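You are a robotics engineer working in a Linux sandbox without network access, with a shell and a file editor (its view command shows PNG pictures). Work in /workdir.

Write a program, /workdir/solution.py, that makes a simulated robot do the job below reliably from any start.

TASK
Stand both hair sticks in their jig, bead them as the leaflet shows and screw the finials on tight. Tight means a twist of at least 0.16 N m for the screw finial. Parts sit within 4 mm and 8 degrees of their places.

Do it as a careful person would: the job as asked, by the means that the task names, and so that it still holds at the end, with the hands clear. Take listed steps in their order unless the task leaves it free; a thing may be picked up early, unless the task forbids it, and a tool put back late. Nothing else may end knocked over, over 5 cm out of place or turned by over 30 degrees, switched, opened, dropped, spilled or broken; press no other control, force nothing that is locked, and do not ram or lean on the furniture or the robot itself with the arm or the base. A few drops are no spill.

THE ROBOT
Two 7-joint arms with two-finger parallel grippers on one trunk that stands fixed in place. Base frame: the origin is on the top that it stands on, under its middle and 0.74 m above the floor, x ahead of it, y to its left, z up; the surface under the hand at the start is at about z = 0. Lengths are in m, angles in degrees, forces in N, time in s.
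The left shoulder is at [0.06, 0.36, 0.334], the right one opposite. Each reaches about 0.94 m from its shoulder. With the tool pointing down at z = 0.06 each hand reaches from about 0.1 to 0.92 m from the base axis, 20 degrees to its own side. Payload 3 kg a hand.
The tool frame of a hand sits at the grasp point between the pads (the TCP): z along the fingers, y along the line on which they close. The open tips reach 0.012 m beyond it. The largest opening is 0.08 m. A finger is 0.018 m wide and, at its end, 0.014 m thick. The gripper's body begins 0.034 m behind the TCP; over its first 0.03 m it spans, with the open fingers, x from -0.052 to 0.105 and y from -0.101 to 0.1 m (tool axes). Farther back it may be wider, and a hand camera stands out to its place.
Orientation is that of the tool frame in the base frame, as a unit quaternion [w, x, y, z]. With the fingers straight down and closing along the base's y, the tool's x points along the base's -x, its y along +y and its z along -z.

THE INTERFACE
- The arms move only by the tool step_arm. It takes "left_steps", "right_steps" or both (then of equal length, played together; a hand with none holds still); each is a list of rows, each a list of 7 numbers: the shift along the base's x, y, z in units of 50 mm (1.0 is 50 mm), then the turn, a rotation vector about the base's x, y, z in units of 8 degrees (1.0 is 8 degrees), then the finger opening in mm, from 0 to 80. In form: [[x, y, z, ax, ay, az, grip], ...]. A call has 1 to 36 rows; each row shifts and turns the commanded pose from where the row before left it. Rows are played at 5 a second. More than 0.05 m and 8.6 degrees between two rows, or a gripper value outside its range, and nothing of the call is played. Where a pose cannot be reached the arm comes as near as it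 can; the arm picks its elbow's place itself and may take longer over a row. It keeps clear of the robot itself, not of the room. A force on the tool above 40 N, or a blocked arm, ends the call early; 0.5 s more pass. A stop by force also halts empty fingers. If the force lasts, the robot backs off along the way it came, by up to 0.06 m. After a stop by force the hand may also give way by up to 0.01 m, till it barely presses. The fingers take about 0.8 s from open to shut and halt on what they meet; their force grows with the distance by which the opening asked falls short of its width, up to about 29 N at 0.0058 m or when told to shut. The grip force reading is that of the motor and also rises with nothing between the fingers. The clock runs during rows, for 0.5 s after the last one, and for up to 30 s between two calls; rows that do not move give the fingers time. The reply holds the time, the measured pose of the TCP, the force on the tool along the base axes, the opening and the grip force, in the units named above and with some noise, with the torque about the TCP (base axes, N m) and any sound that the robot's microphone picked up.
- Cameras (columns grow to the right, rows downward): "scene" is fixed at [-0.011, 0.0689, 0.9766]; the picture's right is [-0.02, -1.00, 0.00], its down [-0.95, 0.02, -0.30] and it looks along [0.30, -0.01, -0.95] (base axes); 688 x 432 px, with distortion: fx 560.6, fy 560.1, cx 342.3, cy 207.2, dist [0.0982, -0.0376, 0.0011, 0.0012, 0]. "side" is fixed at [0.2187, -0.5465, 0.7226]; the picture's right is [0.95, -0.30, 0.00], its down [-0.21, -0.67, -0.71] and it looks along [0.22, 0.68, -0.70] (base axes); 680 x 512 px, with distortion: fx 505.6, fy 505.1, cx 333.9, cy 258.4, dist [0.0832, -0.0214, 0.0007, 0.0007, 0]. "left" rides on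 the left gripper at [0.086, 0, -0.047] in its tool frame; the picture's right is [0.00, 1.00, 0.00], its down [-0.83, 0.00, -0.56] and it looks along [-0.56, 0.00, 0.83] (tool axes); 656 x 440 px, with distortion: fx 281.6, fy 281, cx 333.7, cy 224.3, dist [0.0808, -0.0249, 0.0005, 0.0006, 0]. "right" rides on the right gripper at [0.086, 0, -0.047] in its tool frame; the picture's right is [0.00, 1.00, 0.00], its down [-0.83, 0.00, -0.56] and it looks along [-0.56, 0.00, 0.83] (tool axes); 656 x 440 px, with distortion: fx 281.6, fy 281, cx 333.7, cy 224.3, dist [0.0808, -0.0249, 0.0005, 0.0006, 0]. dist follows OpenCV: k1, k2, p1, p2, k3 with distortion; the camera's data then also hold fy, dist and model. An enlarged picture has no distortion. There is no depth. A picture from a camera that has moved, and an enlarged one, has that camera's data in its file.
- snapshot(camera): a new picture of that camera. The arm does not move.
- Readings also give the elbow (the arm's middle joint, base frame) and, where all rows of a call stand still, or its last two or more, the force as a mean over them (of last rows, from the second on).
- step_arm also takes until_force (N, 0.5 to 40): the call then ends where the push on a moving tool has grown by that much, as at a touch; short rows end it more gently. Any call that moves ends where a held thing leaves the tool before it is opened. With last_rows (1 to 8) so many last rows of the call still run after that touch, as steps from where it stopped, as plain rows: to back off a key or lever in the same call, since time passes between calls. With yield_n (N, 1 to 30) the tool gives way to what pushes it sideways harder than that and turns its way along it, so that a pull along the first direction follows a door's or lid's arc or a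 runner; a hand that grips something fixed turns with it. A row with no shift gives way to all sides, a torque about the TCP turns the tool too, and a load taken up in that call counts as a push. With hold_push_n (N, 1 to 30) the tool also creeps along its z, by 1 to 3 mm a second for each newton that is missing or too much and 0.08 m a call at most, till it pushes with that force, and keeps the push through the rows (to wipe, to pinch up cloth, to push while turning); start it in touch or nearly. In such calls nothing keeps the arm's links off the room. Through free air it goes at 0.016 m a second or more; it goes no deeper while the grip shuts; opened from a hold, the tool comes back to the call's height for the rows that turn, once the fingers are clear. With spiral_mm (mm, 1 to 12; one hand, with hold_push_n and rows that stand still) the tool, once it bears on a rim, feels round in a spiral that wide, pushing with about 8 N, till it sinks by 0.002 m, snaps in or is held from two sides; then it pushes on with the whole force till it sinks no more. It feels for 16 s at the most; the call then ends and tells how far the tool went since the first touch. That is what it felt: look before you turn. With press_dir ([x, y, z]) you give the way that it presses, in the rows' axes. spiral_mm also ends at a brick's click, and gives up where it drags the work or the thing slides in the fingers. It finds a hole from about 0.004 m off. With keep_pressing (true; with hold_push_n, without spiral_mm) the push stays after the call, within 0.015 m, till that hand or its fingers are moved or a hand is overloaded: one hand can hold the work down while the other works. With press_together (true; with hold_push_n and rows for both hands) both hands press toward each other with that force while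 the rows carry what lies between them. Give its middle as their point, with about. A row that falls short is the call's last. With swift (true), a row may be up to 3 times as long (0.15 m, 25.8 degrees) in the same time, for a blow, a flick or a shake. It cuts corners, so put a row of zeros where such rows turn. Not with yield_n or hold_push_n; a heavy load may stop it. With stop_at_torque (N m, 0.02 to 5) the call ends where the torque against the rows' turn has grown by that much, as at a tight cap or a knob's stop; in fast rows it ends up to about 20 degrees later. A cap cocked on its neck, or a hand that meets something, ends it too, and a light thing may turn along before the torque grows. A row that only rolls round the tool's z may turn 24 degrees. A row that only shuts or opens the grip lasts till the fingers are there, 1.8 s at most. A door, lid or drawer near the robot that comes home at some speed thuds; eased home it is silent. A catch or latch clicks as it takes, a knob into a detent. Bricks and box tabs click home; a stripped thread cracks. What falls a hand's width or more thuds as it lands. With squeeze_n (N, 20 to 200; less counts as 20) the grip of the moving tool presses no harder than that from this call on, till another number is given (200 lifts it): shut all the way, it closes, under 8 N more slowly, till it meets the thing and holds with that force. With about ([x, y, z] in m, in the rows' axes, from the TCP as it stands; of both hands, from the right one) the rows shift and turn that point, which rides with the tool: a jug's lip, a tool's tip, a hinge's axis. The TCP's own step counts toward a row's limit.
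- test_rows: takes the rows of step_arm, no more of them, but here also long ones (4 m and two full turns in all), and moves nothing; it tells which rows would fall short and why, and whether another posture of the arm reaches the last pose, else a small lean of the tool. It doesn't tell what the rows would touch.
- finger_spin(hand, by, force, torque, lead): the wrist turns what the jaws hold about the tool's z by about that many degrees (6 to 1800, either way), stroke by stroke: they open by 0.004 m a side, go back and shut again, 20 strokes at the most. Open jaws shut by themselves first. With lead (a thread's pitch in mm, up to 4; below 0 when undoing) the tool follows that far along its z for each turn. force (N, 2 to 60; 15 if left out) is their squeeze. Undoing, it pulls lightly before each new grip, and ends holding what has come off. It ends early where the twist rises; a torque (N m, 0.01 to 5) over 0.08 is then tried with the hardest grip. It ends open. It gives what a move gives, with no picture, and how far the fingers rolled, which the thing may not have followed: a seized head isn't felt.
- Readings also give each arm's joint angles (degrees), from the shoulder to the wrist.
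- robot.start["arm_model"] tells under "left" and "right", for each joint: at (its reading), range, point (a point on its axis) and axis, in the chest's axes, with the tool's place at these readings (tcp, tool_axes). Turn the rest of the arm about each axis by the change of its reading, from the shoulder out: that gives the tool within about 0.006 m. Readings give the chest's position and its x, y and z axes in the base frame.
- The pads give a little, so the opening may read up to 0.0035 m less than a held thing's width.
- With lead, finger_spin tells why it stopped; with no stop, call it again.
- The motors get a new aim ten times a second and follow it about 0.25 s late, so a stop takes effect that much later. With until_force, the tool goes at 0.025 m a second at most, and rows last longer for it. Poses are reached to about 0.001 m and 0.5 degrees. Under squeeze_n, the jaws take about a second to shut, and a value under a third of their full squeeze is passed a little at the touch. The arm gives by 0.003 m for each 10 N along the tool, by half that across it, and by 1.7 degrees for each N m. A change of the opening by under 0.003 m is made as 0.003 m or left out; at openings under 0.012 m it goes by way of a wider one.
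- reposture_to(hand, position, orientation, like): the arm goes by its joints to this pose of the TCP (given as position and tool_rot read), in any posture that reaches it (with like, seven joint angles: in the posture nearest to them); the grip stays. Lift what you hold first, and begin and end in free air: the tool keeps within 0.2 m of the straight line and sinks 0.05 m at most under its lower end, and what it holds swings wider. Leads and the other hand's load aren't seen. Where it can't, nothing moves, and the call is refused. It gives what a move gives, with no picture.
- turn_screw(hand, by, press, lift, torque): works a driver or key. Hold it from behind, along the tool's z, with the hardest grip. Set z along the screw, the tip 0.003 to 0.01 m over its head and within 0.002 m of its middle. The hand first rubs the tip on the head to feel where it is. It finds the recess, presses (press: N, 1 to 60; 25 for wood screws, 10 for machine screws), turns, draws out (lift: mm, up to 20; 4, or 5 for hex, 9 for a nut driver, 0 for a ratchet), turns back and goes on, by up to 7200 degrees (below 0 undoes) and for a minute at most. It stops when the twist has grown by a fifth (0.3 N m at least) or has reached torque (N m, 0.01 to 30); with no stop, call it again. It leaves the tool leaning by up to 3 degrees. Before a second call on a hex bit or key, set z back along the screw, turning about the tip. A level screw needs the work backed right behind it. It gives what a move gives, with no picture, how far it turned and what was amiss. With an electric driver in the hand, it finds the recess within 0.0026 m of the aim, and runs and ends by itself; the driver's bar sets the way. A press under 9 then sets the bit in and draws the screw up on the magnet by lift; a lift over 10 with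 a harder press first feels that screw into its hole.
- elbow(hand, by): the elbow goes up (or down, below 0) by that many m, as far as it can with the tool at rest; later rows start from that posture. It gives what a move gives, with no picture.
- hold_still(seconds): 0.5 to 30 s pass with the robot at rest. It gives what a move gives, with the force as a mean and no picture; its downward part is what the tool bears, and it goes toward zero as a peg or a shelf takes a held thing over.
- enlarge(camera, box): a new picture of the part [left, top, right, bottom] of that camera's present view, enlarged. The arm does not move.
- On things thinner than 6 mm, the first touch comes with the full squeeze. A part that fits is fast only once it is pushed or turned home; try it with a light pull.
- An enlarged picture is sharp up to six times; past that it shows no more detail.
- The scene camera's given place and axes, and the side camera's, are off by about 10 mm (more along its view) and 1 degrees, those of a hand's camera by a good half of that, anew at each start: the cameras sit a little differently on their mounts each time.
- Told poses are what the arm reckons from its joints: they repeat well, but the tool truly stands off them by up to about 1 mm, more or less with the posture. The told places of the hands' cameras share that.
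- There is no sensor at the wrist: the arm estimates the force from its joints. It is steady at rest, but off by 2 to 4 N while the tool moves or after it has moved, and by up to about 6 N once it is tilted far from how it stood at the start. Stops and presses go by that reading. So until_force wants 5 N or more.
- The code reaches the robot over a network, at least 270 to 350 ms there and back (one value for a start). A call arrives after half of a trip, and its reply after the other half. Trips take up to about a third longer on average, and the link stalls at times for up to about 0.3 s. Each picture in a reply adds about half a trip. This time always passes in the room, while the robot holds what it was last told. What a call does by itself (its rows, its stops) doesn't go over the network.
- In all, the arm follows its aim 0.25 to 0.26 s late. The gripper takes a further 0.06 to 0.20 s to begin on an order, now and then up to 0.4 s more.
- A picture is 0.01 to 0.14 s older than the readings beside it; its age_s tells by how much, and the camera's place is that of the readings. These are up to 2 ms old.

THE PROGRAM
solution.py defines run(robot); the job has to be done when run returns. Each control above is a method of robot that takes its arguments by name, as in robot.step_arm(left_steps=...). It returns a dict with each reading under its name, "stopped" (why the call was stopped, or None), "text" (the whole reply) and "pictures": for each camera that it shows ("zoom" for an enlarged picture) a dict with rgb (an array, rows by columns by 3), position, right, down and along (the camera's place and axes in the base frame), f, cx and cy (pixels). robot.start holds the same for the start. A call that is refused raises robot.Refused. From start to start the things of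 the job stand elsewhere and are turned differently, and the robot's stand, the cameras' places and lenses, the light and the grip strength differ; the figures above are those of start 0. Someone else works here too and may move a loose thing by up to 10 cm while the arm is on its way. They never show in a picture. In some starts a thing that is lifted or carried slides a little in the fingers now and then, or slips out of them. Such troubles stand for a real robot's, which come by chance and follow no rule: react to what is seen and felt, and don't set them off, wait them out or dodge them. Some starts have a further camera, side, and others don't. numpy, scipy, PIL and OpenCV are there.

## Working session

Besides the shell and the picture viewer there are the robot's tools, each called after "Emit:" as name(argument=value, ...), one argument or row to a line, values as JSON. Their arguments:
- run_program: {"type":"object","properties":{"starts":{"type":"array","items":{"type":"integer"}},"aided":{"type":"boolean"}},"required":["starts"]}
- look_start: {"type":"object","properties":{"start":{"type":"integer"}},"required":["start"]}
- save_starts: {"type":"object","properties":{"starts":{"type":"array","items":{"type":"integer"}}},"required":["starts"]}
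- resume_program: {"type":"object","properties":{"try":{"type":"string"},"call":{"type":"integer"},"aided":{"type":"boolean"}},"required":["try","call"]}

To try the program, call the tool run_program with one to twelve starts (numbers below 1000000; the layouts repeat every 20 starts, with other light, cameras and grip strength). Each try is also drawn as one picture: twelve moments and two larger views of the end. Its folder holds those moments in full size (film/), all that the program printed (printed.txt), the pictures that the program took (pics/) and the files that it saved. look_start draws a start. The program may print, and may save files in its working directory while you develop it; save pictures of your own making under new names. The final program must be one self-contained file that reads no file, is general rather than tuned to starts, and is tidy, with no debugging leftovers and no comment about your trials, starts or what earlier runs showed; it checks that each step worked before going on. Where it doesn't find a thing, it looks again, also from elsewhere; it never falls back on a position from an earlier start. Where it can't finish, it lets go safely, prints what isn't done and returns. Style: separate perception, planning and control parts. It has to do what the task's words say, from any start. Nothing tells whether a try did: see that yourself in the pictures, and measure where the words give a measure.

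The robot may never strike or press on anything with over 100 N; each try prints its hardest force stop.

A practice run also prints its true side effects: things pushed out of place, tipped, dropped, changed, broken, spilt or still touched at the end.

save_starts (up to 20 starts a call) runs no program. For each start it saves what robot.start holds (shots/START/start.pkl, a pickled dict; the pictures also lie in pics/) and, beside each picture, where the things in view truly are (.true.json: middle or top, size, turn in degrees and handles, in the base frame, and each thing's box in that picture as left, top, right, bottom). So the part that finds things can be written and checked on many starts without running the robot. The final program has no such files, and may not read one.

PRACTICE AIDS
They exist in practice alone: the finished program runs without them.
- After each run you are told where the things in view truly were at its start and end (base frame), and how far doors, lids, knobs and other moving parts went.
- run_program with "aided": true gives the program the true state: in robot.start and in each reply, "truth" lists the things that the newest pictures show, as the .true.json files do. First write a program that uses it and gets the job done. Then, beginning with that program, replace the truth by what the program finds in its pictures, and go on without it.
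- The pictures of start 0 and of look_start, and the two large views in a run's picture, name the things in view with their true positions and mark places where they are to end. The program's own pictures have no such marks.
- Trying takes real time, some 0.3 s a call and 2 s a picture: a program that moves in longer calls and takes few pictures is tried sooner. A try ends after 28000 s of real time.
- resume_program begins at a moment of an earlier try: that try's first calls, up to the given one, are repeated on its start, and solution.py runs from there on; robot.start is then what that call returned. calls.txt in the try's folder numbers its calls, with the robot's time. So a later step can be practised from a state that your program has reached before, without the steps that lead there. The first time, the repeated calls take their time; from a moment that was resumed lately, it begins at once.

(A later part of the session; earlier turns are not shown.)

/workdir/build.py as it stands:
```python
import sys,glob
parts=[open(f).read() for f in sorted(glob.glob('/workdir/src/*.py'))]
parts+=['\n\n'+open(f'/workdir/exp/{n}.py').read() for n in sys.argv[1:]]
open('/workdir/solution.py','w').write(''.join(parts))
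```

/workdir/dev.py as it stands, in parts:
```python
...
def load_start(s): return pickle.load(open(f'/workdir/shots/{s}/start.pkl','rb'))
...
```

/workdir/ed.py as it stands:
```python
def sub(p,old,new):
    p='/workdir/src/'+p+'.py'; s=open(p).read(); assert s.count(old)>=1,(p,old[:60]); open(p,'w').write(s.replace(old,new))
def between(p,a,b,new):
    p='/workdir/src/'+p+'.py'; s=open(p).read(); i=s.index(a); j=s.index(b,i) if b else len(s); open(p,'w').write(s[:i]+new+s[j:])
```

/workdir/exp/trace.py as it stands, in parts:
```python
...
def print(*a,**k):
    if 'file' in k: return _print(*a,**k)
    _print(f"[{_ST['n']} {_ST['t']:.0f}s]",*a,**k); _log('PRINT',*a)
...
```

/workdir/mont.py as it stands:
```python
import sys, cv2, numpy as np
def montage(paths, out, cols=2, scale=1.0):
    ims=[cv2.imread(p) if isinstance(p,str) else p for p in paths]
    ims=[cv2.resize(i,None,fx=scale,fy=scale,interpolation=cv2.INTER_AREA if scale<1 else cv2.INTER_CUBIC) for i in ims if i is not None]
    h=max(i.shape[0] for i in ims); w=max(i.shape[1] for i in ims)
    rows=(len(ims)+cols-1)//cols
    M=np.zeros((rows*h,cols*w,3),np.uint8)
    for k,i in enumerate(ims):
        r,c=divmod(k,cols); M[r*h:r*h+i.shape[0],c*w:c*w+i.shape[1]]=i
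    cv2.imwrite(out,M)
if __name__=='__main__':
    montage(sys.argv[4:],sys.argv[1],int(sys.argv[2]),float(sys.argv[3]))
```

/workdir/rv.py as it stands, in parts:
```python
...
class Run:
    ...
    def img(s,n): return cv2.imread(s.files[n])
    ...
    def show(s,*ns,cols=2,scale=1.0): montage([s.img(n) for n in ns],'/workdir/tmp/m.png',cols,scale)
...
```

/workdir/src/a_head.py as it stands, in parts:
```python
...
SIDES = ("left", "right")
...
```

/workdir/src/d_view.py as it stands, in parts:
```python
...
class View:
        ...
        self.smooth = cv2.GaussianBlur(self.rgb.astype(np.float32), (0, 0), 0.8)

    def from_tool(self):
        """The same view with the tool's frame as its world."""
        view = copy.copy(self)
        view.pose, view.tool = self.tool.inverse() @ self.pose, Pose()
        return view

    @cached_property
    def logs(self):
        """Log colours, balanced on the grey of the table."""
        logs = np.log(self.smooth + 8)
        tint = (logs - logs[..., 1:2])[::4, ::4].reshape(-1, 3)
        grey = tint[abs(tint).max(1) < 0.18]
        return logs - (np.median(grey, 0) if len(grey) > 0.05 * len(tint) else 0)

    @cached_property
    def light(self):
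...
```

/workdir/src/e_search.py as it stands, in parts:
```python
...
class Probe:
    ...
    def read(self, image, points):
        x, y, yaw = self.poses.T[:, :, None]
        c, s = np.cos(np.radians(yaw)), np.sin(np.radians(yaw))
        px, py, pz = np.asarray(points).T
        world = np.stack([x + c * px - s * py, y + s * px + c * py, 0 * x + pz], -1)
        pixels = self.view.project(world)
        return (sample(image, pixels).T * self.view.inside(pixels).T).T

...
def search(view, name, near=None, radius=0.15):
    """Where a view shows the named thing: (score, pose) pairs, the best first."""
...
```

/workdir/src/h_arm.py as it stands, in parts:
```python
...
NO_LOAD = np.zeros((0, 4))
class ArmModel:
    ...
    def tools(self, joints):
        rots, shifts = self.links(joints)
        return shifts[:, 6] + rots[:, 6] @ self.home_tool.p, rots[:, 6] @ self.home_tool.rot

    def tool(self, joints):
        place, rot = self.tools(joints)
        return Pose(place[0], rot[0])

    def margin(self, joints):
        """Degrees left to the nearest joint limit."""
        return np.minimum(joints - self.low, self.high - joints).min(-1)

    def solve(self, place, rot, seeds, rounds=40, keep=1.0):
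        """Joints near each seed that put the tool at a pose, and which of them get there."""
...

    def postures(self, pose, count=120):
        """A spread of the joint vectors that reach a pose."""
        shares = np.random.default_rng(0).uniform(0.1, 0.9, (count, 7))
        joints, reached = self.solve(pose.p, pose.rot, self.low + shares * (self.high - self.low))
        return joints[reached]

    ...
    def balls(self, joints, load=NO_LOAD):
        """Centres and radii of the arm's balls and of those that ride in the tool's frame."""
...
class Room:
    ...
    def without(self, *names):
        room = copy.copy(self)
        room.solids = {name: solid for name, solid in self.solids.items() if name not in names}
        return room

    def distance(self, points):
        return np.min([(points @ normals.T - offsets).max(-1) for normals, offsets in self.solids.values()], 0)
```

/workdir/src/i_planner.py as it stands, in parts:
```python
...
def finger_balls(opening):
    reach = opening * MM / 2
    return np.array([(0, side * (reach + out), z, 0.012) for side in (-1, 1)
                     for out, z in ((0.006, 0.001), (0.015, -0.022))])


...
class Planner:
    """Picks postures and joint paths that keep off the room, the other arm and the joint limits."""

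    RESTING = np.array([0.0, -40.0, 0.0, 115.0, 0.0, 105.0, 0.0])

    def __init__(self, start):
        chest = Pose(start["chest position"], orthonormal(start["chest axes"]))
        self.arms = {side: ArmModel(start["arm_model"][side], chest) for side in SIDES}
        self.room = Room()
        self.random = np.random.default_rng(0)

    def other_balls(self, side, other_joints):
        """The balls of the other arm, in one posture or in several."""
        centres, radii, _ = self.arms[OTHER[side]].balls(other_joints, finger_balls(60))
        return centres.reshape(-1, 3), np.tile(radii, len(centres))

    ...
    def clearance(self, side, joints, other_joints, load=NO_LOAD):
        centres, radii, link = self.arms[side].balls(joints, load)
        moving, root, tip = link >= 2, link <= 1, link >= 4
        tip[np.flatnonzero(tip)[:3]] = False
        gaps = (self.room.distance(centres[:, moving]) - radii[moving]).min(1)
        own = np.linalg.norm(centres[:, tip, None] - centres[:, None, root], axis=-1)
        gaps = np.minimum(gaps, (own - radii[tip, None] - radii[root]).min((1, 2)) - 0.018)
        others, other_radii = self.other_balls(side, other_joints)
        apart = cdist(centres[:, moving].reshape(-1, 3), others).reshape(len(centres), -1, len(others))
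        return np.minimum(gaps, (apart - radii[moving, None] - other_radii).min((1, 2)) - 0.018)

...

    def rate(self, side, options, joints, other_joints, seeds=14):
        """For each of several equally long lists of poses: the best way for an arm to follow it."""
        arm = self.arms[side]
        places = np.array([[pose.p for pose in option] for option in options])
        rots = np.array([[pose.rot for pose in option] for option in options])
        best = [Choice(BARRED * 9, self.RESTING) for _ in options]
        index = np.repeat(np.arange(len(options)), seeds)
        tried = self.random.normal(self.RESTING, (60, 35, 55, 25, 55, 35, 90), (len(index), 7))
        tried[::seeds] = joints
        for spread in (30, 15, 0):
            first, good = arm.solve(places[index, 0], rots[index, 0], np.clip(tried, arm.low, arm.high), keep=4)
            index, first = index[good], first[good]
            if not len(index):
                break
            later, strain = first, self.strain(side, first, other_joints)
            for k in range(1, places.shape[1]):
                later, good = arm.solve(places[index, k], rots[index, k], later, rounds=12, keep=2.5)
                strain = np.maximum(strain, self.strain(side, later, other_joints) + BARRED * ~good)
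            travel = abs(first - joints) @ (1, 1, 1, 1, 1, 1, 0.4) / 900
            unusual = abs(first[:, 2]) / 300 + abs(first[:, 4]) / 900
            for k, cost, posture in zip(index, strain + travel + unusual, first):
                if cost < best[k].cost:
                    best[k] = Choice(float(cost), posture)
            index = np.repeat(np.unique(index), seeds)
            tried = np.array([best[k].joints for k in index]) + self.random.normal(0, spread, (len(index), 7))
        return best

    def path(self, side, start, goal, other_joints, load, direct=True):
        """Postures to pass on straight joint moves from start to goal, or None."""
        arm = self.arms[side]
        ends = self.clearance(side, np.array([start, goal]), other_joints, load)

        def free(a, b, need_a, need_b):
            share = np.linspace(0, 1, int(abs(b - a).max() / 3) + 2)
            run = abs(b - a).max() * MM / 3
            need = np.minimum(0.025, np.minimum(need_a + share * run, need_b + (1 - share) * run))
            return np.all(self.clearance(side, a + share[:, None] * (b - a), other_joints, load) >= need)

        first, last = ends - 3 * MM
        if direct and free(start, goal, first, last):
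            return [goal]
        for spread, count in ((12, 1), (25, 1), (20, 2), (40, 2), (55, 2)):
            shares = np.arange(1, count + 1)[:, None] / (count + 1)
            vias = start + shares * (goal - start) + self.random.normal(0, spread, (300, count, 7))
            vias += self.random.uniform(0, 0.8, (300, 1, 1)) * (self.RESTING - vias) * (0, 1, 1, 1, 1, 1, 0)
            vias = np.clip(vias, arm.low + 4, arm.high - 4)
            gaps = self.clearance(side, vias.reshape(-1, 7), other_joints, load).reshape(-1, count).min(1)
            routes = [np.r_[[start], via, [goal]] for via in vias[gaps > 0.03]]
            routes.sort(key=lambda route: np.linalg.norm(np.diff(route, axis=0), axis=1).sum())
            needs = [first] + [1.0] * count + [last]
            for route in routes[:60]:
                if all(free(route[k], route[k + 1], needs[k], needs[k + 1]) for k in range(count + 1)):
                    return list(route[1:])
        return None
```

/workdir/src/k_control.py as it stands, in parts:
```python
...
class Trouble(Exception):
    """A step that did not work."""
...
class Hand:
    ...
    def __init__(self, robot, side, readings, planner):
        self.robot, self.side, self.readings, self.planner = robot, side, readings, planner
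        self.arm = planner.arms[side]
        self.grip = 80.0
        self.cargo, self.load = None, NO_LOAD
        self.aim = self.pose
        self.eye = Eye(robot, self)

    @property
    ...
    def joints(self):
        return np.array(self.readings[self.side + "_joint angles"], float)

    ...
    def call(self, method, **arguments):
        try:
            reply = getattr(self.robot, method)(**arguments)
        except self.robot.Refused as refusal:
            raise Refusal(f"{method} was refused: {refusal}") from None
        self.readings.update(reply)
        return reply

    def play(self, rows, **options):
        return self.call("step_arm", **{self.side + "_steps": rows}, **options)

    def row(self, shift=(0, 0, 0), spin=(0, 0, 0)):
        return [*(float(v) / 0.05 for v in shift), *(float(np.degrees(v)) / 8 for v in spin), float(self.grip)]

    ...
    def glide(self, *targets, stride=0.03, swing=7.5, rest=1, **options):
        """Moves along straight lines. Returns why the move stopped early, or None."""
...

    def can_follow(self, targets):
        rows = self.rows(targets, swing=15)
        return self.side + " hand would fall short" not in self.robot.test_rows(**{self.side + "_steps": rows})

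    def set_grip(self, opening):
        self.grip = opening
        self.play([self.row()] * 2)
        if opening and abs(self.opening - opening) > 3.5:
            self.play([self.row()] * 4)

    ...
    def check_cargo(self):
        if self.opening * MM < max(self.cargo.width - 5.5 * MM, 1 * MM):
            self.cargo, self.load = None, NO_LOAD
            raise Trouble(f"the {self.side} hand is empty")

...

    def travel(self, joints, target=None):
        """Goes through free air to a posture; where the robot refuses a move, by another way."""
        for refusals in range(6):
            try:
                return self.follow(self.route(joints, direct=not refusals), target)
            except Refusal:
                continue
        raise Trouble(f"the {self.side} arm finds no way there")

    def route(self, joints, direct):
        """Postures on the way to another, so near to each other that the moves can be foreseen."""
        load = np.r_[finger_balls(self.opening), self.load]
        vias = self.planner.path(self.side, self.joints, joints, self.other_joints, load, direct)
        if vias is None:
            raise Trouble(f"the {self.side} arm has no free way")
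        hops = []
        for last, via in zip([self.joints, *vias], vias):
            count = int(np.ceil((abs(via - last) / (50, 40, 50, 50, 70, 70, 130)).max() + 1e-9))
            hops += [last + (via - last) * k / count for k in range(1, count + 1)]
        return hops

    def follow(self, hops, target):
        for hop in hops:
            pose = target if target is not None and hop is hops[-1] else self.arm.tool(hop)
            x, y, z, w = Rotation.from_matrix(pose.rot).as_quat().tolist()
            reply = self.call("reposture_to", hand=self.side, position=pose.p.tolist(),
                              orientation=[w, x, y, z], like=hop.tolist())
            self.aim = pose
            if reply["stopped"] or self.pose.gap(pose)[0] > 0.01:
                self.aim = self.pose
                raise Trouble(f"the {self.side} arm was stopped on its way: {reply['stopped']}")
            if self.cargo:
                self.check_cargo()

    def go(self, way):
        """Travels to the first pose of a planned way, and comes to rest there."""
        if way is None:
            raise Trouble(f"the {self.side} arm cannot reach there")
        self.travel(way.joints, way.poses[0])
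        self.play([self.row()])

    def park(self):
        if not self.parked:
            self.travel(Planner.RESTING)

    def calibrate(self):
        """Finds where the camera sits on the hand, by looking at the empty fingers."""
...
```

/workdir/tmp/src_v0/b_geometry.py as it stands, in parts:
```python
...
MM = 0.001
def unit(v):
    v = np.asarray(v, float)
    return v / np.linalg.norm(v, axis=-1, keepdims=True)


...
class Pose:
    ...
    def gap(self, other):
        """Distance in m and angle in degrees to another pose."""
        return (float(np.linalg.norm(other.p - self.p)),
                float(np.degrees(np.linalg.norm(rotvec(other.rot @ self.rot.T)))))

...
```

```bash
cd /workdir; python3 build.py trace >/dev/null; cat dev.py | head -30; python3 - <<'E'
from dev import *
import re,glob
st=load_start(0); pl=Planner(st)
print('rest tool',pl.arms['left'].tool(Planner.RESTING).p)
def stats(side,a,b):
    arm=pl.arms[side]; sh=np.linspace(0,1,30)[:,None]; q=a+sh*(b-a); P,_=arm.tools(q)
    d=unit(P[-1]-P[0]); off=(P-P[0])-np.outer(np.clip((P-P[0])@d,0,np.linalg.norm(P[-1]-P[0])),d)
    c,r,link=arm.balls(q,finger_balls(30)); oc,orad=pl.other_balls(side,Planner.RESTING)
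    mv=link>=2; tip=link>=4; tip[np.flatnonzero(tip)[:3]]=False; root=link<=1
    other=(np.linalg.norm(c[:,mv,None]-oc,axis=-1)-r[mv,None]-orad).min()
    own=(np.linalg.norm(c[:,tip,None]-c[:,None,root],axis=-1)-r[tip,None]-r[root]).min()
    mast=(pl.room.without('table').distance(c[:,mv])-r[mv]).min()
    return 'dev %.3f sink %.3f other %.3f own %.3f mast %.3f'%(np.linalg.norm(off,axis=1).max(),min(P[0,2],P[-1,2])-P[:,2].min(),other,own,mast),other,own,mast
def at(side,j,p):
    arm=pl.arms[side]; j=np.array(j,float); return arm.solve(np.array(p)/1000,arm.tool(j).rot,j)[0][0]
a=at('right',[71,23,-41,145,-139,-23,-156],(295,-168,103))
for b in ([58.89,-15.62,-38.35,95.5,-103.86,5.33,-147.89],[30.56,-15.87,-35.84,139.74,-109.63,8.77,-131.19]): print('25',np.round(a),stats('right',a,np.array(b))[0])
acc=[]
for f in glob.glob('runs/018_start[247]/trace.txt'):
    last={}
    for l in open(f):
        m=re.search(r' \. ([lr]) (repo|step).*',l)
        if m:
            side={'l':'left','r':'right'}[m[1]]
            if m[2]=='step':
                if 'take_part' in l or 'drop' in l or 'back_off' in l: last[side]=None
                continue
            j=np.array(eval(re.search(r' j (\[.*?\])',l)[1]),float)
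            if last.get(side) is not None: acc.append(stats(side,last[side],j)[1:])
            last[side]=j; ls=side
        elif 'REFUSED' in l and last.get(ls) is not None:
            print('REF',stats(ls,last[ls],np.array(eval(re.search(r'moved (\[.*?\])',l)[1])))[0])
acc=np.array(acc); print(len(acc),np.round(np.sort(acc,0)[:8],3).T)
E
grep -h -E "to_take_for_standing|to_take_part" runs/017_start20/trace.txt | head -3 | cut -c1-200;  grep -B14 -m1 REFUSED runs/017_start26/trace.txt | grep to_take_part | cut -c1-200
```

```text
import glob, os, pickle, cv2, numpy as np
_ns=globals()
for f in sorted(glob.glob('/workdir/src/*.py')):
    exec(compile(open(f).read(),f,'exec'),_ns)
from mont import montage
def bgr(rgb): return cv2.cvtColor(np.ascontiguousarray(rgb),cv2.COLOR_RGB2BGR)
def load_start(s): return pickle.load(open(f'/workdir/shots/{s}/start.pkl','rb'))
np.set_printoptions(precision=4,suppress=True,linewidth=160)
import json
def truth(s):
    T={}
    for f in glob.glob(f'/workdir/shots/{s}/pics/*.true.json'):
        for t in json.load(open(f))['things']: T[(t['name'],tuple(t['centre']))]=t
    return list(T.values())
def true_layout(s):
    T=truth(s); out={}
    st=[t for t in T if t['name']=='hair stick']
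    yaw=st[0]['yaw']-90; c=np.mean([t['centre'] for t in st],0)
    out['rest']=Pose.flat(c[0],c[1],yaw)@Pose((-0.0165,0,0))
    f=[t for t in T if t['name']=='screw finial']; b=[t for t in T if t['name']=='barrel bead']
    yaw=b[0]['yaw']; P=[t['centre'] for t in T if t['name']=='round bead']
    c=np.mean(P,0)+turn(UP,yaw)@np.array([0.0125,0,0]); out['board']=Pose.flat(c[0],c[1],yaw)
    l=[t for t in T if t['name']=='leaflet'][0]; out['leaflet']=Pose.flat(l['centre'][0],l['centre'][1],l['yaw'])@Pose((0,-.0965,0))
    return out
rest tool [0.3577 0.3598 0.6012]
25 [  82.   19.  -51.  144. -148.  -28. -146.] dev 0.185 sink 0.000 other 0.259 own 0.129 mast 0.063
25 [  82.   19.  -51.  144. -148.  -28. -146.] dev 0.089 sink 0.000 other 0.372 own 0.129 mast 0.063
REF dev 0.011 sink 0.000 other 0.024 own 0.285 mast 0.028
REF dev 0.007 sink 0.000 other 0.024 own 0.320 mast 0.028
REF dev 0.013 sink 0.000 other 0.024 own 0.345 mast 0.028
REF dev 0.007 sink 0.000 other 0.024 own 0.348 mast 0.028
REF dev 0.005 sink 0.000 other 0.024 own 0.342 mast 0.028
REF dev 0.007 sink 0.000 other 0.023 own 0.348 mast 0.028
REF dev 0.013 sink 0.000 other 0.030 own 0.251 mast 0.012
REF dev 0.014 sink 0.000 other 0.030 own 0.251 mast 0.012
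REF dev 0.013 sink 0.000 other 0.030 own 0.259 mast 0.012
REF dev 0.009 sink 0.000 other 0.030 own 0.244 mast 0.012
REF dev 0.009 sink 0.000 other 0.030 own 0.263 mast 0.012
REF dev 0.008 sink 0.000 other 0.030 own 0.263 mast 0.012
REF dev 0.010 sink 0.000 other 0.038 own 0.254 mast 0.029
REF dev 0.004 sink 0.000 other 0.038 own 0.263 mast 0.028
REF dev 0.002 sink 0.000 other 0.038 own 0.237 mast 0.028
REF dev 0.003 sink 0.000 other 0.038 own 0.294 mast 0.026
REF dev 0.008 sink 0.000 other 0.038 own 0.312 mast 0.029
REF dev 0.005 sink 0.000 other 0.038 own 0.312 mast 0.029
97 [[0.041 0.048 0.049 0.052 0.055 0.055 0.059 0.065]
 [0.112 0.145 0.145 0.147 0.147 0.15  0.15  0.159]
 [0.026 0.028 0.028 0.031 0.032 0.033 0.033 0.035]]
[ 39   47.9] to_take_for_standing  way right cost 0.36 n 2 p (297.0 280.8 117.4) z [-0.13  0.48 -0.87] j [ 69.  34.   2. 109.  55.  19.  96.]; (262.8 412.7 25.2) yaw 14.5; StickGrasp(along=0.135, lean
[ 71  111.8] to_take_for_standing  way right cost 2.19 n 2 p (247.8 265.9 120.4) z [ 0.08  0.54 -0.84] j [  73.   40.  -10.   94. -135.  -20.  -80.]; (214.4 400.0 25.1) yaw 14.5; StickGrasp(along=0.13
[103  180.7] to_take_for_standing  way right cost 2.75 n 2 p (399.2 335.7 105.9) z [ 0.33  0.33 -0.89] j [-150.  -59. -136.   85.  -78.   39. -115.]; (519.2 453.8 2.6) yaw 44.7; StickGrasp(along=0.165
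[140  233.4] to_take_part gold spacer bead  way left cost 5.11 n 2 p (280.0 187.8 65.5) z [ 0.1  -0.18 -0.98] j [ 38.   6.  14. 162. 123.   0.  49.] 2.8s/workdir/src/b_geometry.py:13: RuntimeWarning: invalid value encountered in divide
  return v / np.linalg.norm(v, axis=-1, keepdims=True)
```

```bash
cd /workdir; for r in 20 25 33; do echo "== $r"; grep -E "drive |regrip|=====.*finial" runs/017_start$r/trace.txt | grep -v "set_grip" | awk '/=====/{printf "\n"} /regrip/{printf "| "} /\] drive/{printf "%.2f ", $NF=="0.0s"?$(NF-1):$(NF-1)}'; echo; done
```

```text
== 20

-0.10 | 0.02 -0.01 | 0.11 0.07 | -0.01 | 0.04 0.11 | 0.12 0.15 | 0.07 | 0.04 -0.01 | 0.09 -0.03 | 0.19 0.19 0.21 0.29 0.29 0.11 0.27 0.34 0.40 
-0.13 | -0.07 | -0.09 | 0.07 | 0.05 -0.05 | -0.03 | 0.04 -0.04 | -0.00 0.02 | 0.09 | 0.07 0.01 -0.04 -0.04 -0.03 -0.03 -0.07 0.07 0.10 0.20 | -0.02 -0.04 0.27 0.13 0.16 0.03 -0.08 -0.09 0.06 0.13 0.16 0.10 0.12 0.08 0.10 0.39 0.27 0.14 0.14 0.28 
== 25

-0.01 | 0.03 0.05 | 0.06 0.04 | -0.10 | -0.04 0.12 | 0.00 | 0.09 | 0.02 | 0.03 | 0.00 0.04 0.05 0.07 0.01 0.18 0.10 0.18 0.08 -0.07 0.06 0.06 | 0.05 0.08 -0.13 -0.03 0.17 0.29 0.20 0.07 -0.12 0.03 0.04 0.06 -0.04 0.00 0.13 | -0.07 -0.07 -0.01 -0.05 0.03 -0.07 0.05 | -0.04 -0.07 0.06 -0.09 0.08 -0.01 0.05 0.15 0.00 0.06 0.14 0.06 | -0.01 -0.04 0.15 0.10 0.01 0.10 0.23 0.14 0.14 -0.01 0.09 0.14 0.14 0.04 0.07 0.07 | -0.06 -0.03 0.12 0.20 0.19 0.20 0.12 0.09 0.28 
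-0.01 | 0.04 0.00 | -0.03 | 0.05 0.01 | -0.03 | 0.07 | 0.01 | -0.09 | 0.05 | 0.09 0.14 0.17 0.04 0.07 0.04 0.14 0.17 0.09 0.23 | 0.17 0.13 0.27 0.28 0.09 0.16 0.26 
== 33

0.10 | -0.01 | -0.03 -0.01 0.02 | 0.12 | 0.11 0.05 | 0.07 | 0.27 | -0.01 0.07 0.03 0.02 | 0.25 | 0.01 0.06 0.02 0.02 0.07 0.17 0.29 0.32 0.15 0.28 
-0.04 | 0.09 | 0.03 | 0.14 | 0.05 | 0.14 -0.10 | 0.00 | -0.02 0.04 | 0.14 | 0.13 0.13 0.16 0.07 0.19 0.24 0.02 0.10 -0.02 0.02 0.08 0.01 -0.02 0.14 0.13 0.00 0.27 | 0.07 0.05 0.42 
```

```bash
cd /workdir; cat ed.py; python3 - <<'E'
exec(open('ed.py').read())
# ---------------- planner
sub('i_planner','''        self.random = np.random.default_rng(0)
''','''        self.random = np.random.default_rng(0)
        self.shunned = {side: [] for side in SIDES}
''')
sub('i_planner','''        gaps = np.minimum(gaps, (own - radii[tip, None] - radii[root]).min((1, 2)) - 0.018)
''','''        gaps = np.minimum(gaps, (own - radii[tip, None] - radii[root]).min((1, 2)) - self.ALOOF)
''')
sub('i_planner','''other_radii).min((1, 2)) - 0.018)''','''other_radii).min((1, 2)) - self.ALOOF)''')
sub('i_planner','''    RESTING = np.array([0.0, -40.0, 0.0, 115.0, 0.0, 105.0, 0.0])
''','''    RESTING = np.array([0.0, -40.0, 0.0, 115.0, 0.0, 105.0, 0.0])
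    ALOOF = 0.042  # the robot refuses moves that come nearer to itself
''')
sub('i_planner','''            unusual = abs(first[:, 2]) / 300 + abs(first[:, 4]) / 900
            for k, cost, posture in zip(index, strain + travel + unusual, first):''','''            for k, cost, posture in zip(index, strain + travel + self.oddness(side, first), first):''')
sub('i_planner','''    def rate(self, side, options''','''    def oddness(self, side, joints):
        """What speaks against twisted postures, a wrist bent over and postures that gave trouble."""
        twisted = 0.5 * (joints[:, 2] / 90) ** 2 + 0.25 * (joints[:, 4] / 90) ** 2
        shunned = sum(3.0 * (abs(joints - posture).max(1) < 25) for posture in self.shunned[side])
        return twisted + 2 * np.clip((20 - joints[:, 5]) / 20, 0, 1) + shunned

    def rate(self, side, options''')
between('i_planner','    def path(self, side',None,'''    def path(self, side, start, goal, other_joints, load, direct=True):
        """Postures to pass on straight joint moves from start to goal, or None."""
        arm = self.arms[side]
        gaps = partial(self.clearance, side, other_joints=other_joints, load=load)
        ends = gaps(np.array([start, goal])) - 3 * MM

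        def free(a, b, room=0.025):
            postures = np.linspace(a, b, int(abs(b - a).max() / 3) + 2)
            away = abs(postures[:, None] - [start, goal]).max(-1)
            return np.all(gaps(postures) >= np.minimum(room, (ends + away * MM / 3).min(1)))

        if direct and free(start, goal):
            return [goal]
        for spread, count in ((12, 1), (25, 1), (20, 2), (40, 2)):
            shares = np.arange(1, count + 1)[:, None] / (count + 1)
            vias = start + shares * (goal - start) + self.random.normal(0, spread, (300, count, 7))
            vias += self.random.uniform(0, 0.8, (300, 1, 1)) * (self.RESTING - vias) * (0, 1, 1, 1, 1, 1, 0)
            vias = np.clip(vias, arm.low + 4, arm.high - 4)
            roomy = gaps(vias.reshape(-1, 7)).reshape(-1, count).min(1) > 0.03
            routes = [np.r_[[start], via, [goal]] for via in vias[roomy]]
            routes.sort(key=lambda route: np.linalg.norm(np.diff(route, axis=0), axis=1).sum())
            for route in routes[:60]:
                if all(map(free, route, route[1:])):
                    return list(route[1:])
        return self.explore(arm, start, goal, partial(free, room=0.015))

    def explore(self, arm, start, goal, free):
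        """A winding path, from two trees of free moves that grow toward each other, or None."""
        trees = [[start]], [[goal]]
        for k in range(3000):
            aim = self.random.normal((start + goal + self.RESTING) / 3, 50)
            aim, branches = np.clip(aim, arm.low + 4, arm.high - 4), []
            for tree, stride in zip(trees[::1 - k % 2 * 2], (self.random.uniform(5, 40), 360)):
                branch = tree[np.argmin(cdist([aim], [branch[-1] for branch in tree]))]
                aim = branch[-1] + (aim - branch[-1]) * min(1, stride / (np.linalg.norm(aim - branch[-1]) + 1e-9))
                if not free(branch[-1], aim):
                    break
                tree.append(branch + [aim])
                branches.append(tree[-1])
            else:
                out, back = branches[::1 - k % 2 * 2]
                return shortened(out + back[-2::-1], free)[1:]
        return None


def shortened(route, free):
    """A route without the postures that it can do without."""
    if len(route) < 3:
        return route
    ahead = next((k for k in range(len(route) - 1, 1, -1) if free(route[0], route[k])), 1)
    return [route[0]] + shortened(route[ahead:], free)
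''')
sub('h_arm','''    def margin(self, joints):
        """Degrees left to the nearest joint limit."""
        return np.minimum(joints - self.low, self.high - joints).min(-1)

''','''    def hops(self, start, goal):
        """Postures on a straight joint move, so near to each other that the tool swings out little."""
        if np.all(abs(goal - start) <= (50, 40, 50, 50, 70, 70, 130)):
            places = self.tools(np.linspace(start, goal, 9))[0]
            swing = np.linalg.norm(places - np.linspace(places[0], places[-1], 9), axis=1).max()
            if swing < 0.08 and places[:, 2].min() > places[[0, -1], 2].min() - 0.03:
                return [goal]
        return self.hops(start, (start + goal) / 2) + self.hops((start + goal) / 2, goal)

''')
between('h_arm','    def postures(self, pose','    @cached_property\n    def body','')
# ---------------- hand
sub('k_control','''        self.cargo, self.load = None, NO_LOAD
        self.aim = self.pose
''','''        self.cargo, self.load = None, NO_LOAD
        self.aim, self.way = self.pose, None
        self.carried_to = None
''')
sub('k_control','''        self.readings.update(reply)
        return reply
''','''        self.readings.update(reply)
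        if self.cargo:
            self.carried_to = (self.pose @ self.cargo.held).p
            if "left the tool" in (reply["stopped"] or ""):
                self.aim = self.pose
                self.lose_cargo()
        return reply
''')
between('k_control','    def can_follow(','    def set_grip','')
sub('k_control','''            self.cargo, self.load = None, NO_LOAD
            raise Trouble(f"the {self.side} hand is empty")
''','''            self.lose_cargo()

    def lose_cargo(self):
        self.cargo, self.load = None, NO_LOAD
        raise Trouble(f"the {self.side} hand is empty")
''')
between('k_control','    def travel(self','    def park(self','''    def travel(self, joints, target=None):
        """Goes through free air to a posture; where the robot refuses a move, by another way."""
        for refusals in range(7):
            for hop in self.route(joints, direct=refusals % 2 == 0):
                pose = target if target is not None and np.allclose(hop, joints) else self.arm.tool(hop)
                try:
                    self.hop(hop, pose)
                except Refusal:
                    if refusals % 2:
                        self.glide(*map(self.arm.tool, np.linspace(self.joints, hop, 8)[1:-1]), pose)
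                    break
            else:
                return
        if target is None or self.pose.gap(target)[0] > 3 * MM:
            raise Trouble(f"the {self.side} arm finds no way there")

    def route(self, joints, direct):
        load = np.r_[finger_balls(self.opening), self.load]
        vias = self.planner.path(self.side, self.joints, joints, self.other_joints, load, direct)
        if vias is None:
            raise Trouble(f"the {self.side} arm has no free way")
        return [hop for last, via in zip([self.joints, *vias], vias) for hop in self.arm.hops(last, via)]

    def hop(self, joints, pose):
        x, y, z, w = Rotation.from_matrix(pose.rot).as_quat().tolist()
        stopped = self.call("reposture_to", hand=self.side, position=pose.p.tolist(),
                            orientation=[w, x, y, z], like=joints.tolist())["stopped"]
        self.aim = pose
        if stopped or self.pose.gap(pose)[0] > 0.01:
            self.aim = self.pose
            raise Trouble(f"the {self.side} arm was stopped on its way: {stopped}")
        if self.cargo:
            self.check_cargo()

    def go(self, way):
        """Travels to the first pose of a planned way, and comes to rest there."""
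        if way is None:
            raise Trouble(f"the {self.side} arm cannot reach there")
        self.way = way
        self.travel(way.joints, way.poses[0])
        self.play([self.row()])

''')
sub('k_control','''        if not self.parked:
            self.travel(Planner.RESTING)
''','''        if not self.parked:
            self.travel(Planner.RESTING)
        self.way = None
''')
E
grep -n "margin(\|\.postures(" src/*.py; grep -h -o "heard.*" runs/017_start28/trace.txt | head; grep -h -o "stopped.*" runs/017*/trace.txt | cut -c1-90 | sort | uniq -c | sort -rn | head
```

```text
def sub(p,old,new):
    p='/workdir/src/'+p+'.py'; s=open(p).read(); assert s.count(old)>=1,(p,old[:60]); open(p,'w').write(s.replace(old,new))
def between(p,a,b,new):
    p='/workdir/src/'+p+'.py'; s=open(p).read(); i=s.index(a); j=s.index(b,i) if b else len(s); open(p,'w').write(s[:i]+new+s[j:])
heard: thud stopped (left hand): the held thing left the tool; the commanded pose is now the measured one
     59 stopped in row 3 (left hand): the torque grew by the amount asked; the commanded pose is n
     26 stopped in row 4 (left hand): the torque grew by the amount asked; the commanded pose is n
     25 stopped in row 2 (left hand): the torque grew by the amount asked; the commanded pose is n
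     10 stopped in row 3 (right hand): the torque grew by the amount asked; the commanded pose is 
      8 stopped in row 5 (left hand): the torque grew by the amount asked; the commanded pose is n
      7 stopped in row 14 (right hand): the force on the tool changed by as much as was asked; the
      4 stopped in row 7 (left hand): the torque grew by the amount asked; the commanded pose is n
      4 stopped in row 5 (left hand): the force on the tool changed by as much as was asked; the c
      4 stopped in row 17 (left hand): the torque grew by the amount asked; the commanded pose is 
      4 stopped in row 15 (left hand): the force on the tool changed by as much as was asked; the 
```

```bash
cd /workdir; cat rv.py; sed -n 30,70p exp/e8.py; grep -E "AREA" runs/018_start2/trace.txt | head -30 | cut -c1-160
```

```text
exec(open('/workdir/dev.py').read())
class Run:
    def __init__(s,name):
        s.dir=sorted(glob.glob(f'/workdir/runs/{name}*'))[0]
        calls=[l.split() for l in open(s.dir+'/calls.txt')]
        ns=[int(c[0]) for c in calls if c[3] in('snapshot','enlarge')]
        fs=sorted(f for f in glob.glob(s.dir+'/pics/*.png') if not os.path.basename(f).startswith('000'))
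        fs.sort(key=lambda f:int(os.path.basename(f).split('_')[0]))
        s.files=dict(zip(ns,fs)); s.data=pickle.load(open(s.dir+'/data.pkl','rb'))
        s.views={d[1]:d for d in s.data if d[0]=='view'}
    def img(s,n): return cv2.imread(s.files[n])
    def view(s,n):
        j=json.load(open(s.files[n][:-4]+'.json')); j['rgb']=cv2.cvtColor(s.img(n),cv2.COLOR_BGR2RGB)
        v=View(j)
        if n in s.views:
            d=s.views[n]; v.pose=Pose(*d[3]); v.tool=Pose(*d[4]); v.boxes=d[5]
        v.n=n; return v
    def fits(s,name=None): return [d for d in s.data if d[0]=='fit' and name in(None,d[2])]
    def truth(s,n): return [d for d in s.data if d[0]=='truth' and d[1]<=n][-1][2]
    def show(s,*ns,cols=2,scale=1.0): montage([s.img(n) for n in ns],'/workdir/tmp/m.png',cols,scale)
def draw(v,shape,pose,img=None,col=(0,255,0)):
    img=bgr(v.rgb).copy() if img is None else img
    pts,_=outline_in(v,shape,pose)
    for p in v.project(pose(pts)) if len(pts) else []: cv2.circle(img,(int(round(p[0])),int(round(p[1]))),0,col,-1)
    return img
        except Trouble as t: print(t); job.clear_hands()
    for k in range(2):
        try:
            job.scout.find_sticks(b.places['rest'].p)
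            far=[s for s in b.sticks if s.p[2]>0.02]
            drop(job.take_stick(*job.ways.stick_takes(far,STANDING_GRASPS)[0]),rnd.uniform(0,.7),rnd.uniform(.2,.3))
        except (Trouble,IndexError) as t: print(t); job.clear_hands()
    job.clear_hands(); job.scout.fixed_views(); 
    for h in job.hands.values(): h.eye.look()
    for area in job.scout.areas(b.places['jig'].p*(1,1,0)+(0.08,-0.1,0))[:6]:
        way=job.ways.to_look(area,0.3,(75,60))
        if way is None: continue
        hand=job.scout.start(way); hand.eye.look(); T=_ST['truth']
        pts=[np.array(t['centre']) for t in T if ('bead' in t['name'] and 'board' not in t['name'] or 'finial' in t['name']) and np.linalg.norm(np.array(t['centre'])-area)<0.15]
        _log('AREA',_f(area),[_f(p) for p in pts])
        if pts: hand.look_twice(way,*[(p+rnd.normal(0,0.003,3),22*MM) for p in pts])
def _run(robot):
    job=Job(robot); key=int(sum(robot.start['left_position'])*1e4)
    if abs(robot.start['left_position'][0]-0.4266)<1e-3: _refusals(job)
    else: _drops(job,key)
[197  340.4] AREA (365.0 -119.1 0.0) ['(374.0 -175.0 16.0)', '(313.0 -188.0 20.0)', '(364.0 -192.0 20.0)', '(392.0 -133.0 7.0)', '(457.0 -122.0 8.0)', '(338.0 -
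[215  352.3] AREA (365.0 -19.1 0.0) ['(392.0 -133.0 7.0)', '(457.0 -122.0 8.0)', '(338.0 -137.0 9.0)']
[225  361.7] AREA (365.0 -239.1 0.0) ['(374.0 -175.0 16.0)', '(313.0 -188.0 20.0)', '(364.0 -192.0 20.0)', '(392.0 -133.0 7.0)', '(457.0 -122.0 8.0)', '(338.0 -
[243  374.6] AREA (545.0 -19.1 0.0) ['(457.0 -122.0 8.0)']
[249  381.3] AREA (545.0 -239.1 0.0) ['(457.0 -122.0 8.0)', '(411.0 -212.0 21.0)']
[258  390.6] AREA (165.0 -19.1 0.0) []
```

```bash
cd /workdir; python3 - <<'E'
exec(open('rv.py').read())
R=Run('018_start2')
ks=sorted(R.files); print([ (k,os.path.basename(R.files[k])[4:-4]) for k in ks if 188<k<220])
T={}
for d in R.data:
    if d[0]=='truth' and d[1]>185:
        for t in d[2]: T[(t['name'],tuple(np.round(t['centre'],3)))]=t
for t in T.values(): print({k:v for k,v in t.items() if k not in('box','handles')})
R.show(197,215,cols=2)
E
```

```text
[(191, 'scene'), (192, 'side'), (193, 'left'), (194, 'right'), (197, 'right'), (198, 'zoom'), (199, 'zoom'), (200, 'zoom'), (201, 'zoom'), (202, 'zoom'), (203, 'zoom'), (204, 'zoom'), (206, 'zoom'), (207, 'zoom'), (208, 'zoom'), (209, 'zoom'), (210, 'zoom'), (211, 'zoom'), (212, 'zoom'), (215, 'right'), (216, 'zoom'), (217, 'zoom'), (218, 'zoom')]
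{'name': 'hair stick', 'centre': [0.334, 0.216, 0.238], 'size': [0.012, 0.012, 0.184], 'yaw': 27.0, 'tilt': 89, 'foot_top_z': [0.229, 0.248]}
{'name': 'spacer bead', 'centre': [0.374, -0.175, 0.016], 'size': [0.016, 0.016, 0.008], 'yaw': -94.0, 'tilt': 0, 'foot_top_z': [0.012, 0.02]}
{'name': 'round bead', 'centre': [0.313, -0.188, 0.02], 'size': [0.018, 0.018, 0.015], 'yaw': 108.0, 'tilt': 101, 'foot_top_z': [0.007, 0.033]}
{'name': 'barrel bead', 'centre': [0.105, -0.291, 0.007], 'size': [0.015, 0.015, 0.016], 'yaw': -50.0, 'tilt': 94, 'foot_top_z': [-0.003, 0.017]}
{'name': 'round bead', 'centre': [0.214, 0.418, 0.008], 'size': [0.018, 0.018, 0.015], 'yaw': 70.0, 'tilt': 180, 'foot_top_z': [0.0, 0.015]}
{'name': 'spacer bead', 'centre': [0.38, -0.45, 0.004], 'size': [0.016, 0.016, 0.008], 'yaw': -14.0, 'tilt': 0, 'foot_top_z': [0.0, 0.008]}
{'name': 'hair stick', 'centre': [0.361, 0.087, 0.007], 'size': [0.012, 0.012, 0.184], 'yaw': 21.0, 'tilt': 93, 'foot_top_z': [-0.003, 0.018]}
{'name': 'round bead', 'centre': [0.464, 0.299, 0.008], 'size': [0.018, 0.018, 0.015], 'yaw': 54.0, 'tilt': 79, 'foot_top_z': [-0.005, 0.021]}
{'name': 'barrel bead', 'centre': [0.364, -0.192, 0.02], 'size': [0.015, 0.015, 0.016], 'yaw': -99.0, 'tilt': 0, 'foot_top_z': [0.012, 0.028]}
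{'name': 'barrel bead', 'centre': [0.392, -0.133, 0.007], 'size': [0.015, 0.015, 0.016], 'yaw': -131.0, 'tilt': 86, 'foot_top_z': [-0.003, 0.017]}
{'name': 'round bead', 'centre': [0.457, -0.122, 0.008], 'size': [0.018, 0.018, 0.015], 'yaw': 161.0, 'tilt': 79, 'foot_top_z': [-0.005, 0.021]}
{'name': 'screw finial', 'centre': [0.338, -0.137, 0.009], 'size': [0.019, 0.019, 0.02], 'yaw': -131.0, 'tilt': 132, 'foot_top_z': [-0.006, 0.024]}
{'name': 'screw finial', 'centre': [0.411, -0.212, 0.021], 'size': [0.019, 0.019, 0.02], 'yaw': 73.0, 'tilt': 132, 'foot_top_z': [0.004, 0.038]}
{'name': 'stick rest', 'centre': [0.35, 0.24, 0.011], 'size': [0.15, 0.1, 0.022], 'yaw': -67.0, 'tilt': 0, 'foot_top_z': [0.0, 0.022]}
{'name': 'leaflet', 'centre': [0.617, -0.049, 0.133], 'size': [0.42, 0.193, 0.265], 'yaw': -89.0, 'tilt': 0, 'foot_top_z': [0.0, 0.265]}
{'name': 'hair stick', 'centre': [0.336, 0.121, 0.011], 'size': [0.012, 0.012, 0.184], 'yaw': -110.0, 'tilt': 84, 'foot_top_z': [-0.005, 0.028]}
{'name': 'hair stick', 'centre': [0.354, 0.083, 0.006], 'size': [0.012, 0.012, 0.184], 'yaw': -162.0, 'tilt': 89, 'foot_top_z': [-0.003, 0.014]}
{'name': 'bead board', 'centre': [0.365, -0.229, 0.013], 'size': [0.15, 0.19, 0.025], 'yaw': -95.0, 'tilt': 0, 'foot_top_z': [0.0, 0.025]}
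{'name': 'snap pearl', 'centre': [0.397, -0.5, 0.027], 'size': [0.016, 0.016, 0.014], 'yaw': 90.0, 'tilt': 0, 'foot_top_z': [0.02, 0.034]}
{'name': 'snap pearl', 'centre': [0.397, -0.55, 0.027], 'size': [0.016, 0.016, 0.014], 'yaw': 90.0, 'tilt': 0, 'foot_top_z': [0.02, 0.034]}
```

View /workdir/tmp/m.png

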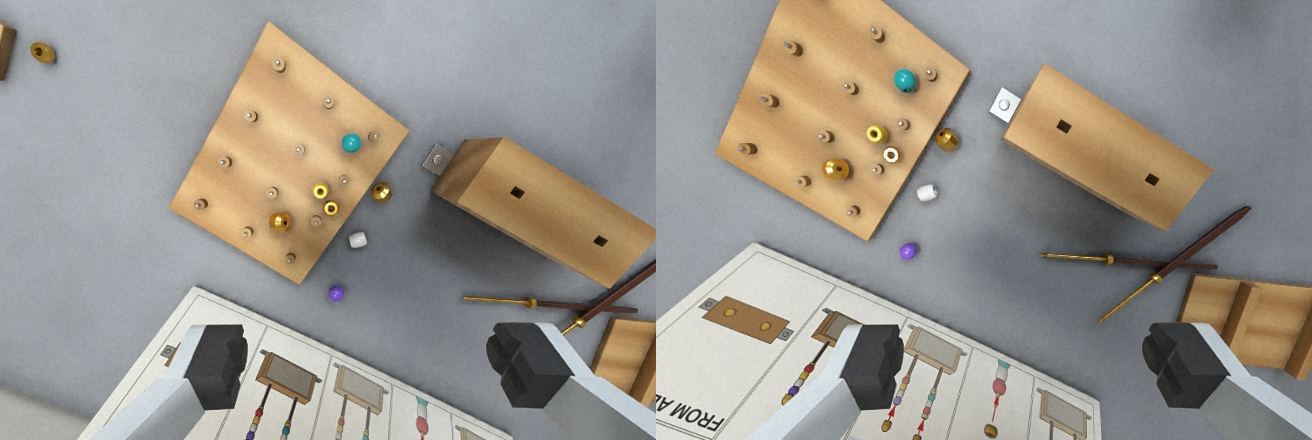

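```bash
cd /workdir; python3 - <<'E'
exec(open('rv.py').read())
R=Run('018_start2')
ims=[R.img(n) for n in (199,201,202,203,204,207,209,210,211,212)]
ims=[i[70:370,178:478] for i in ims]
montage(ims,'/workdir/tmp/m.png',5,0.9)
E
```

```text
(no output)
```

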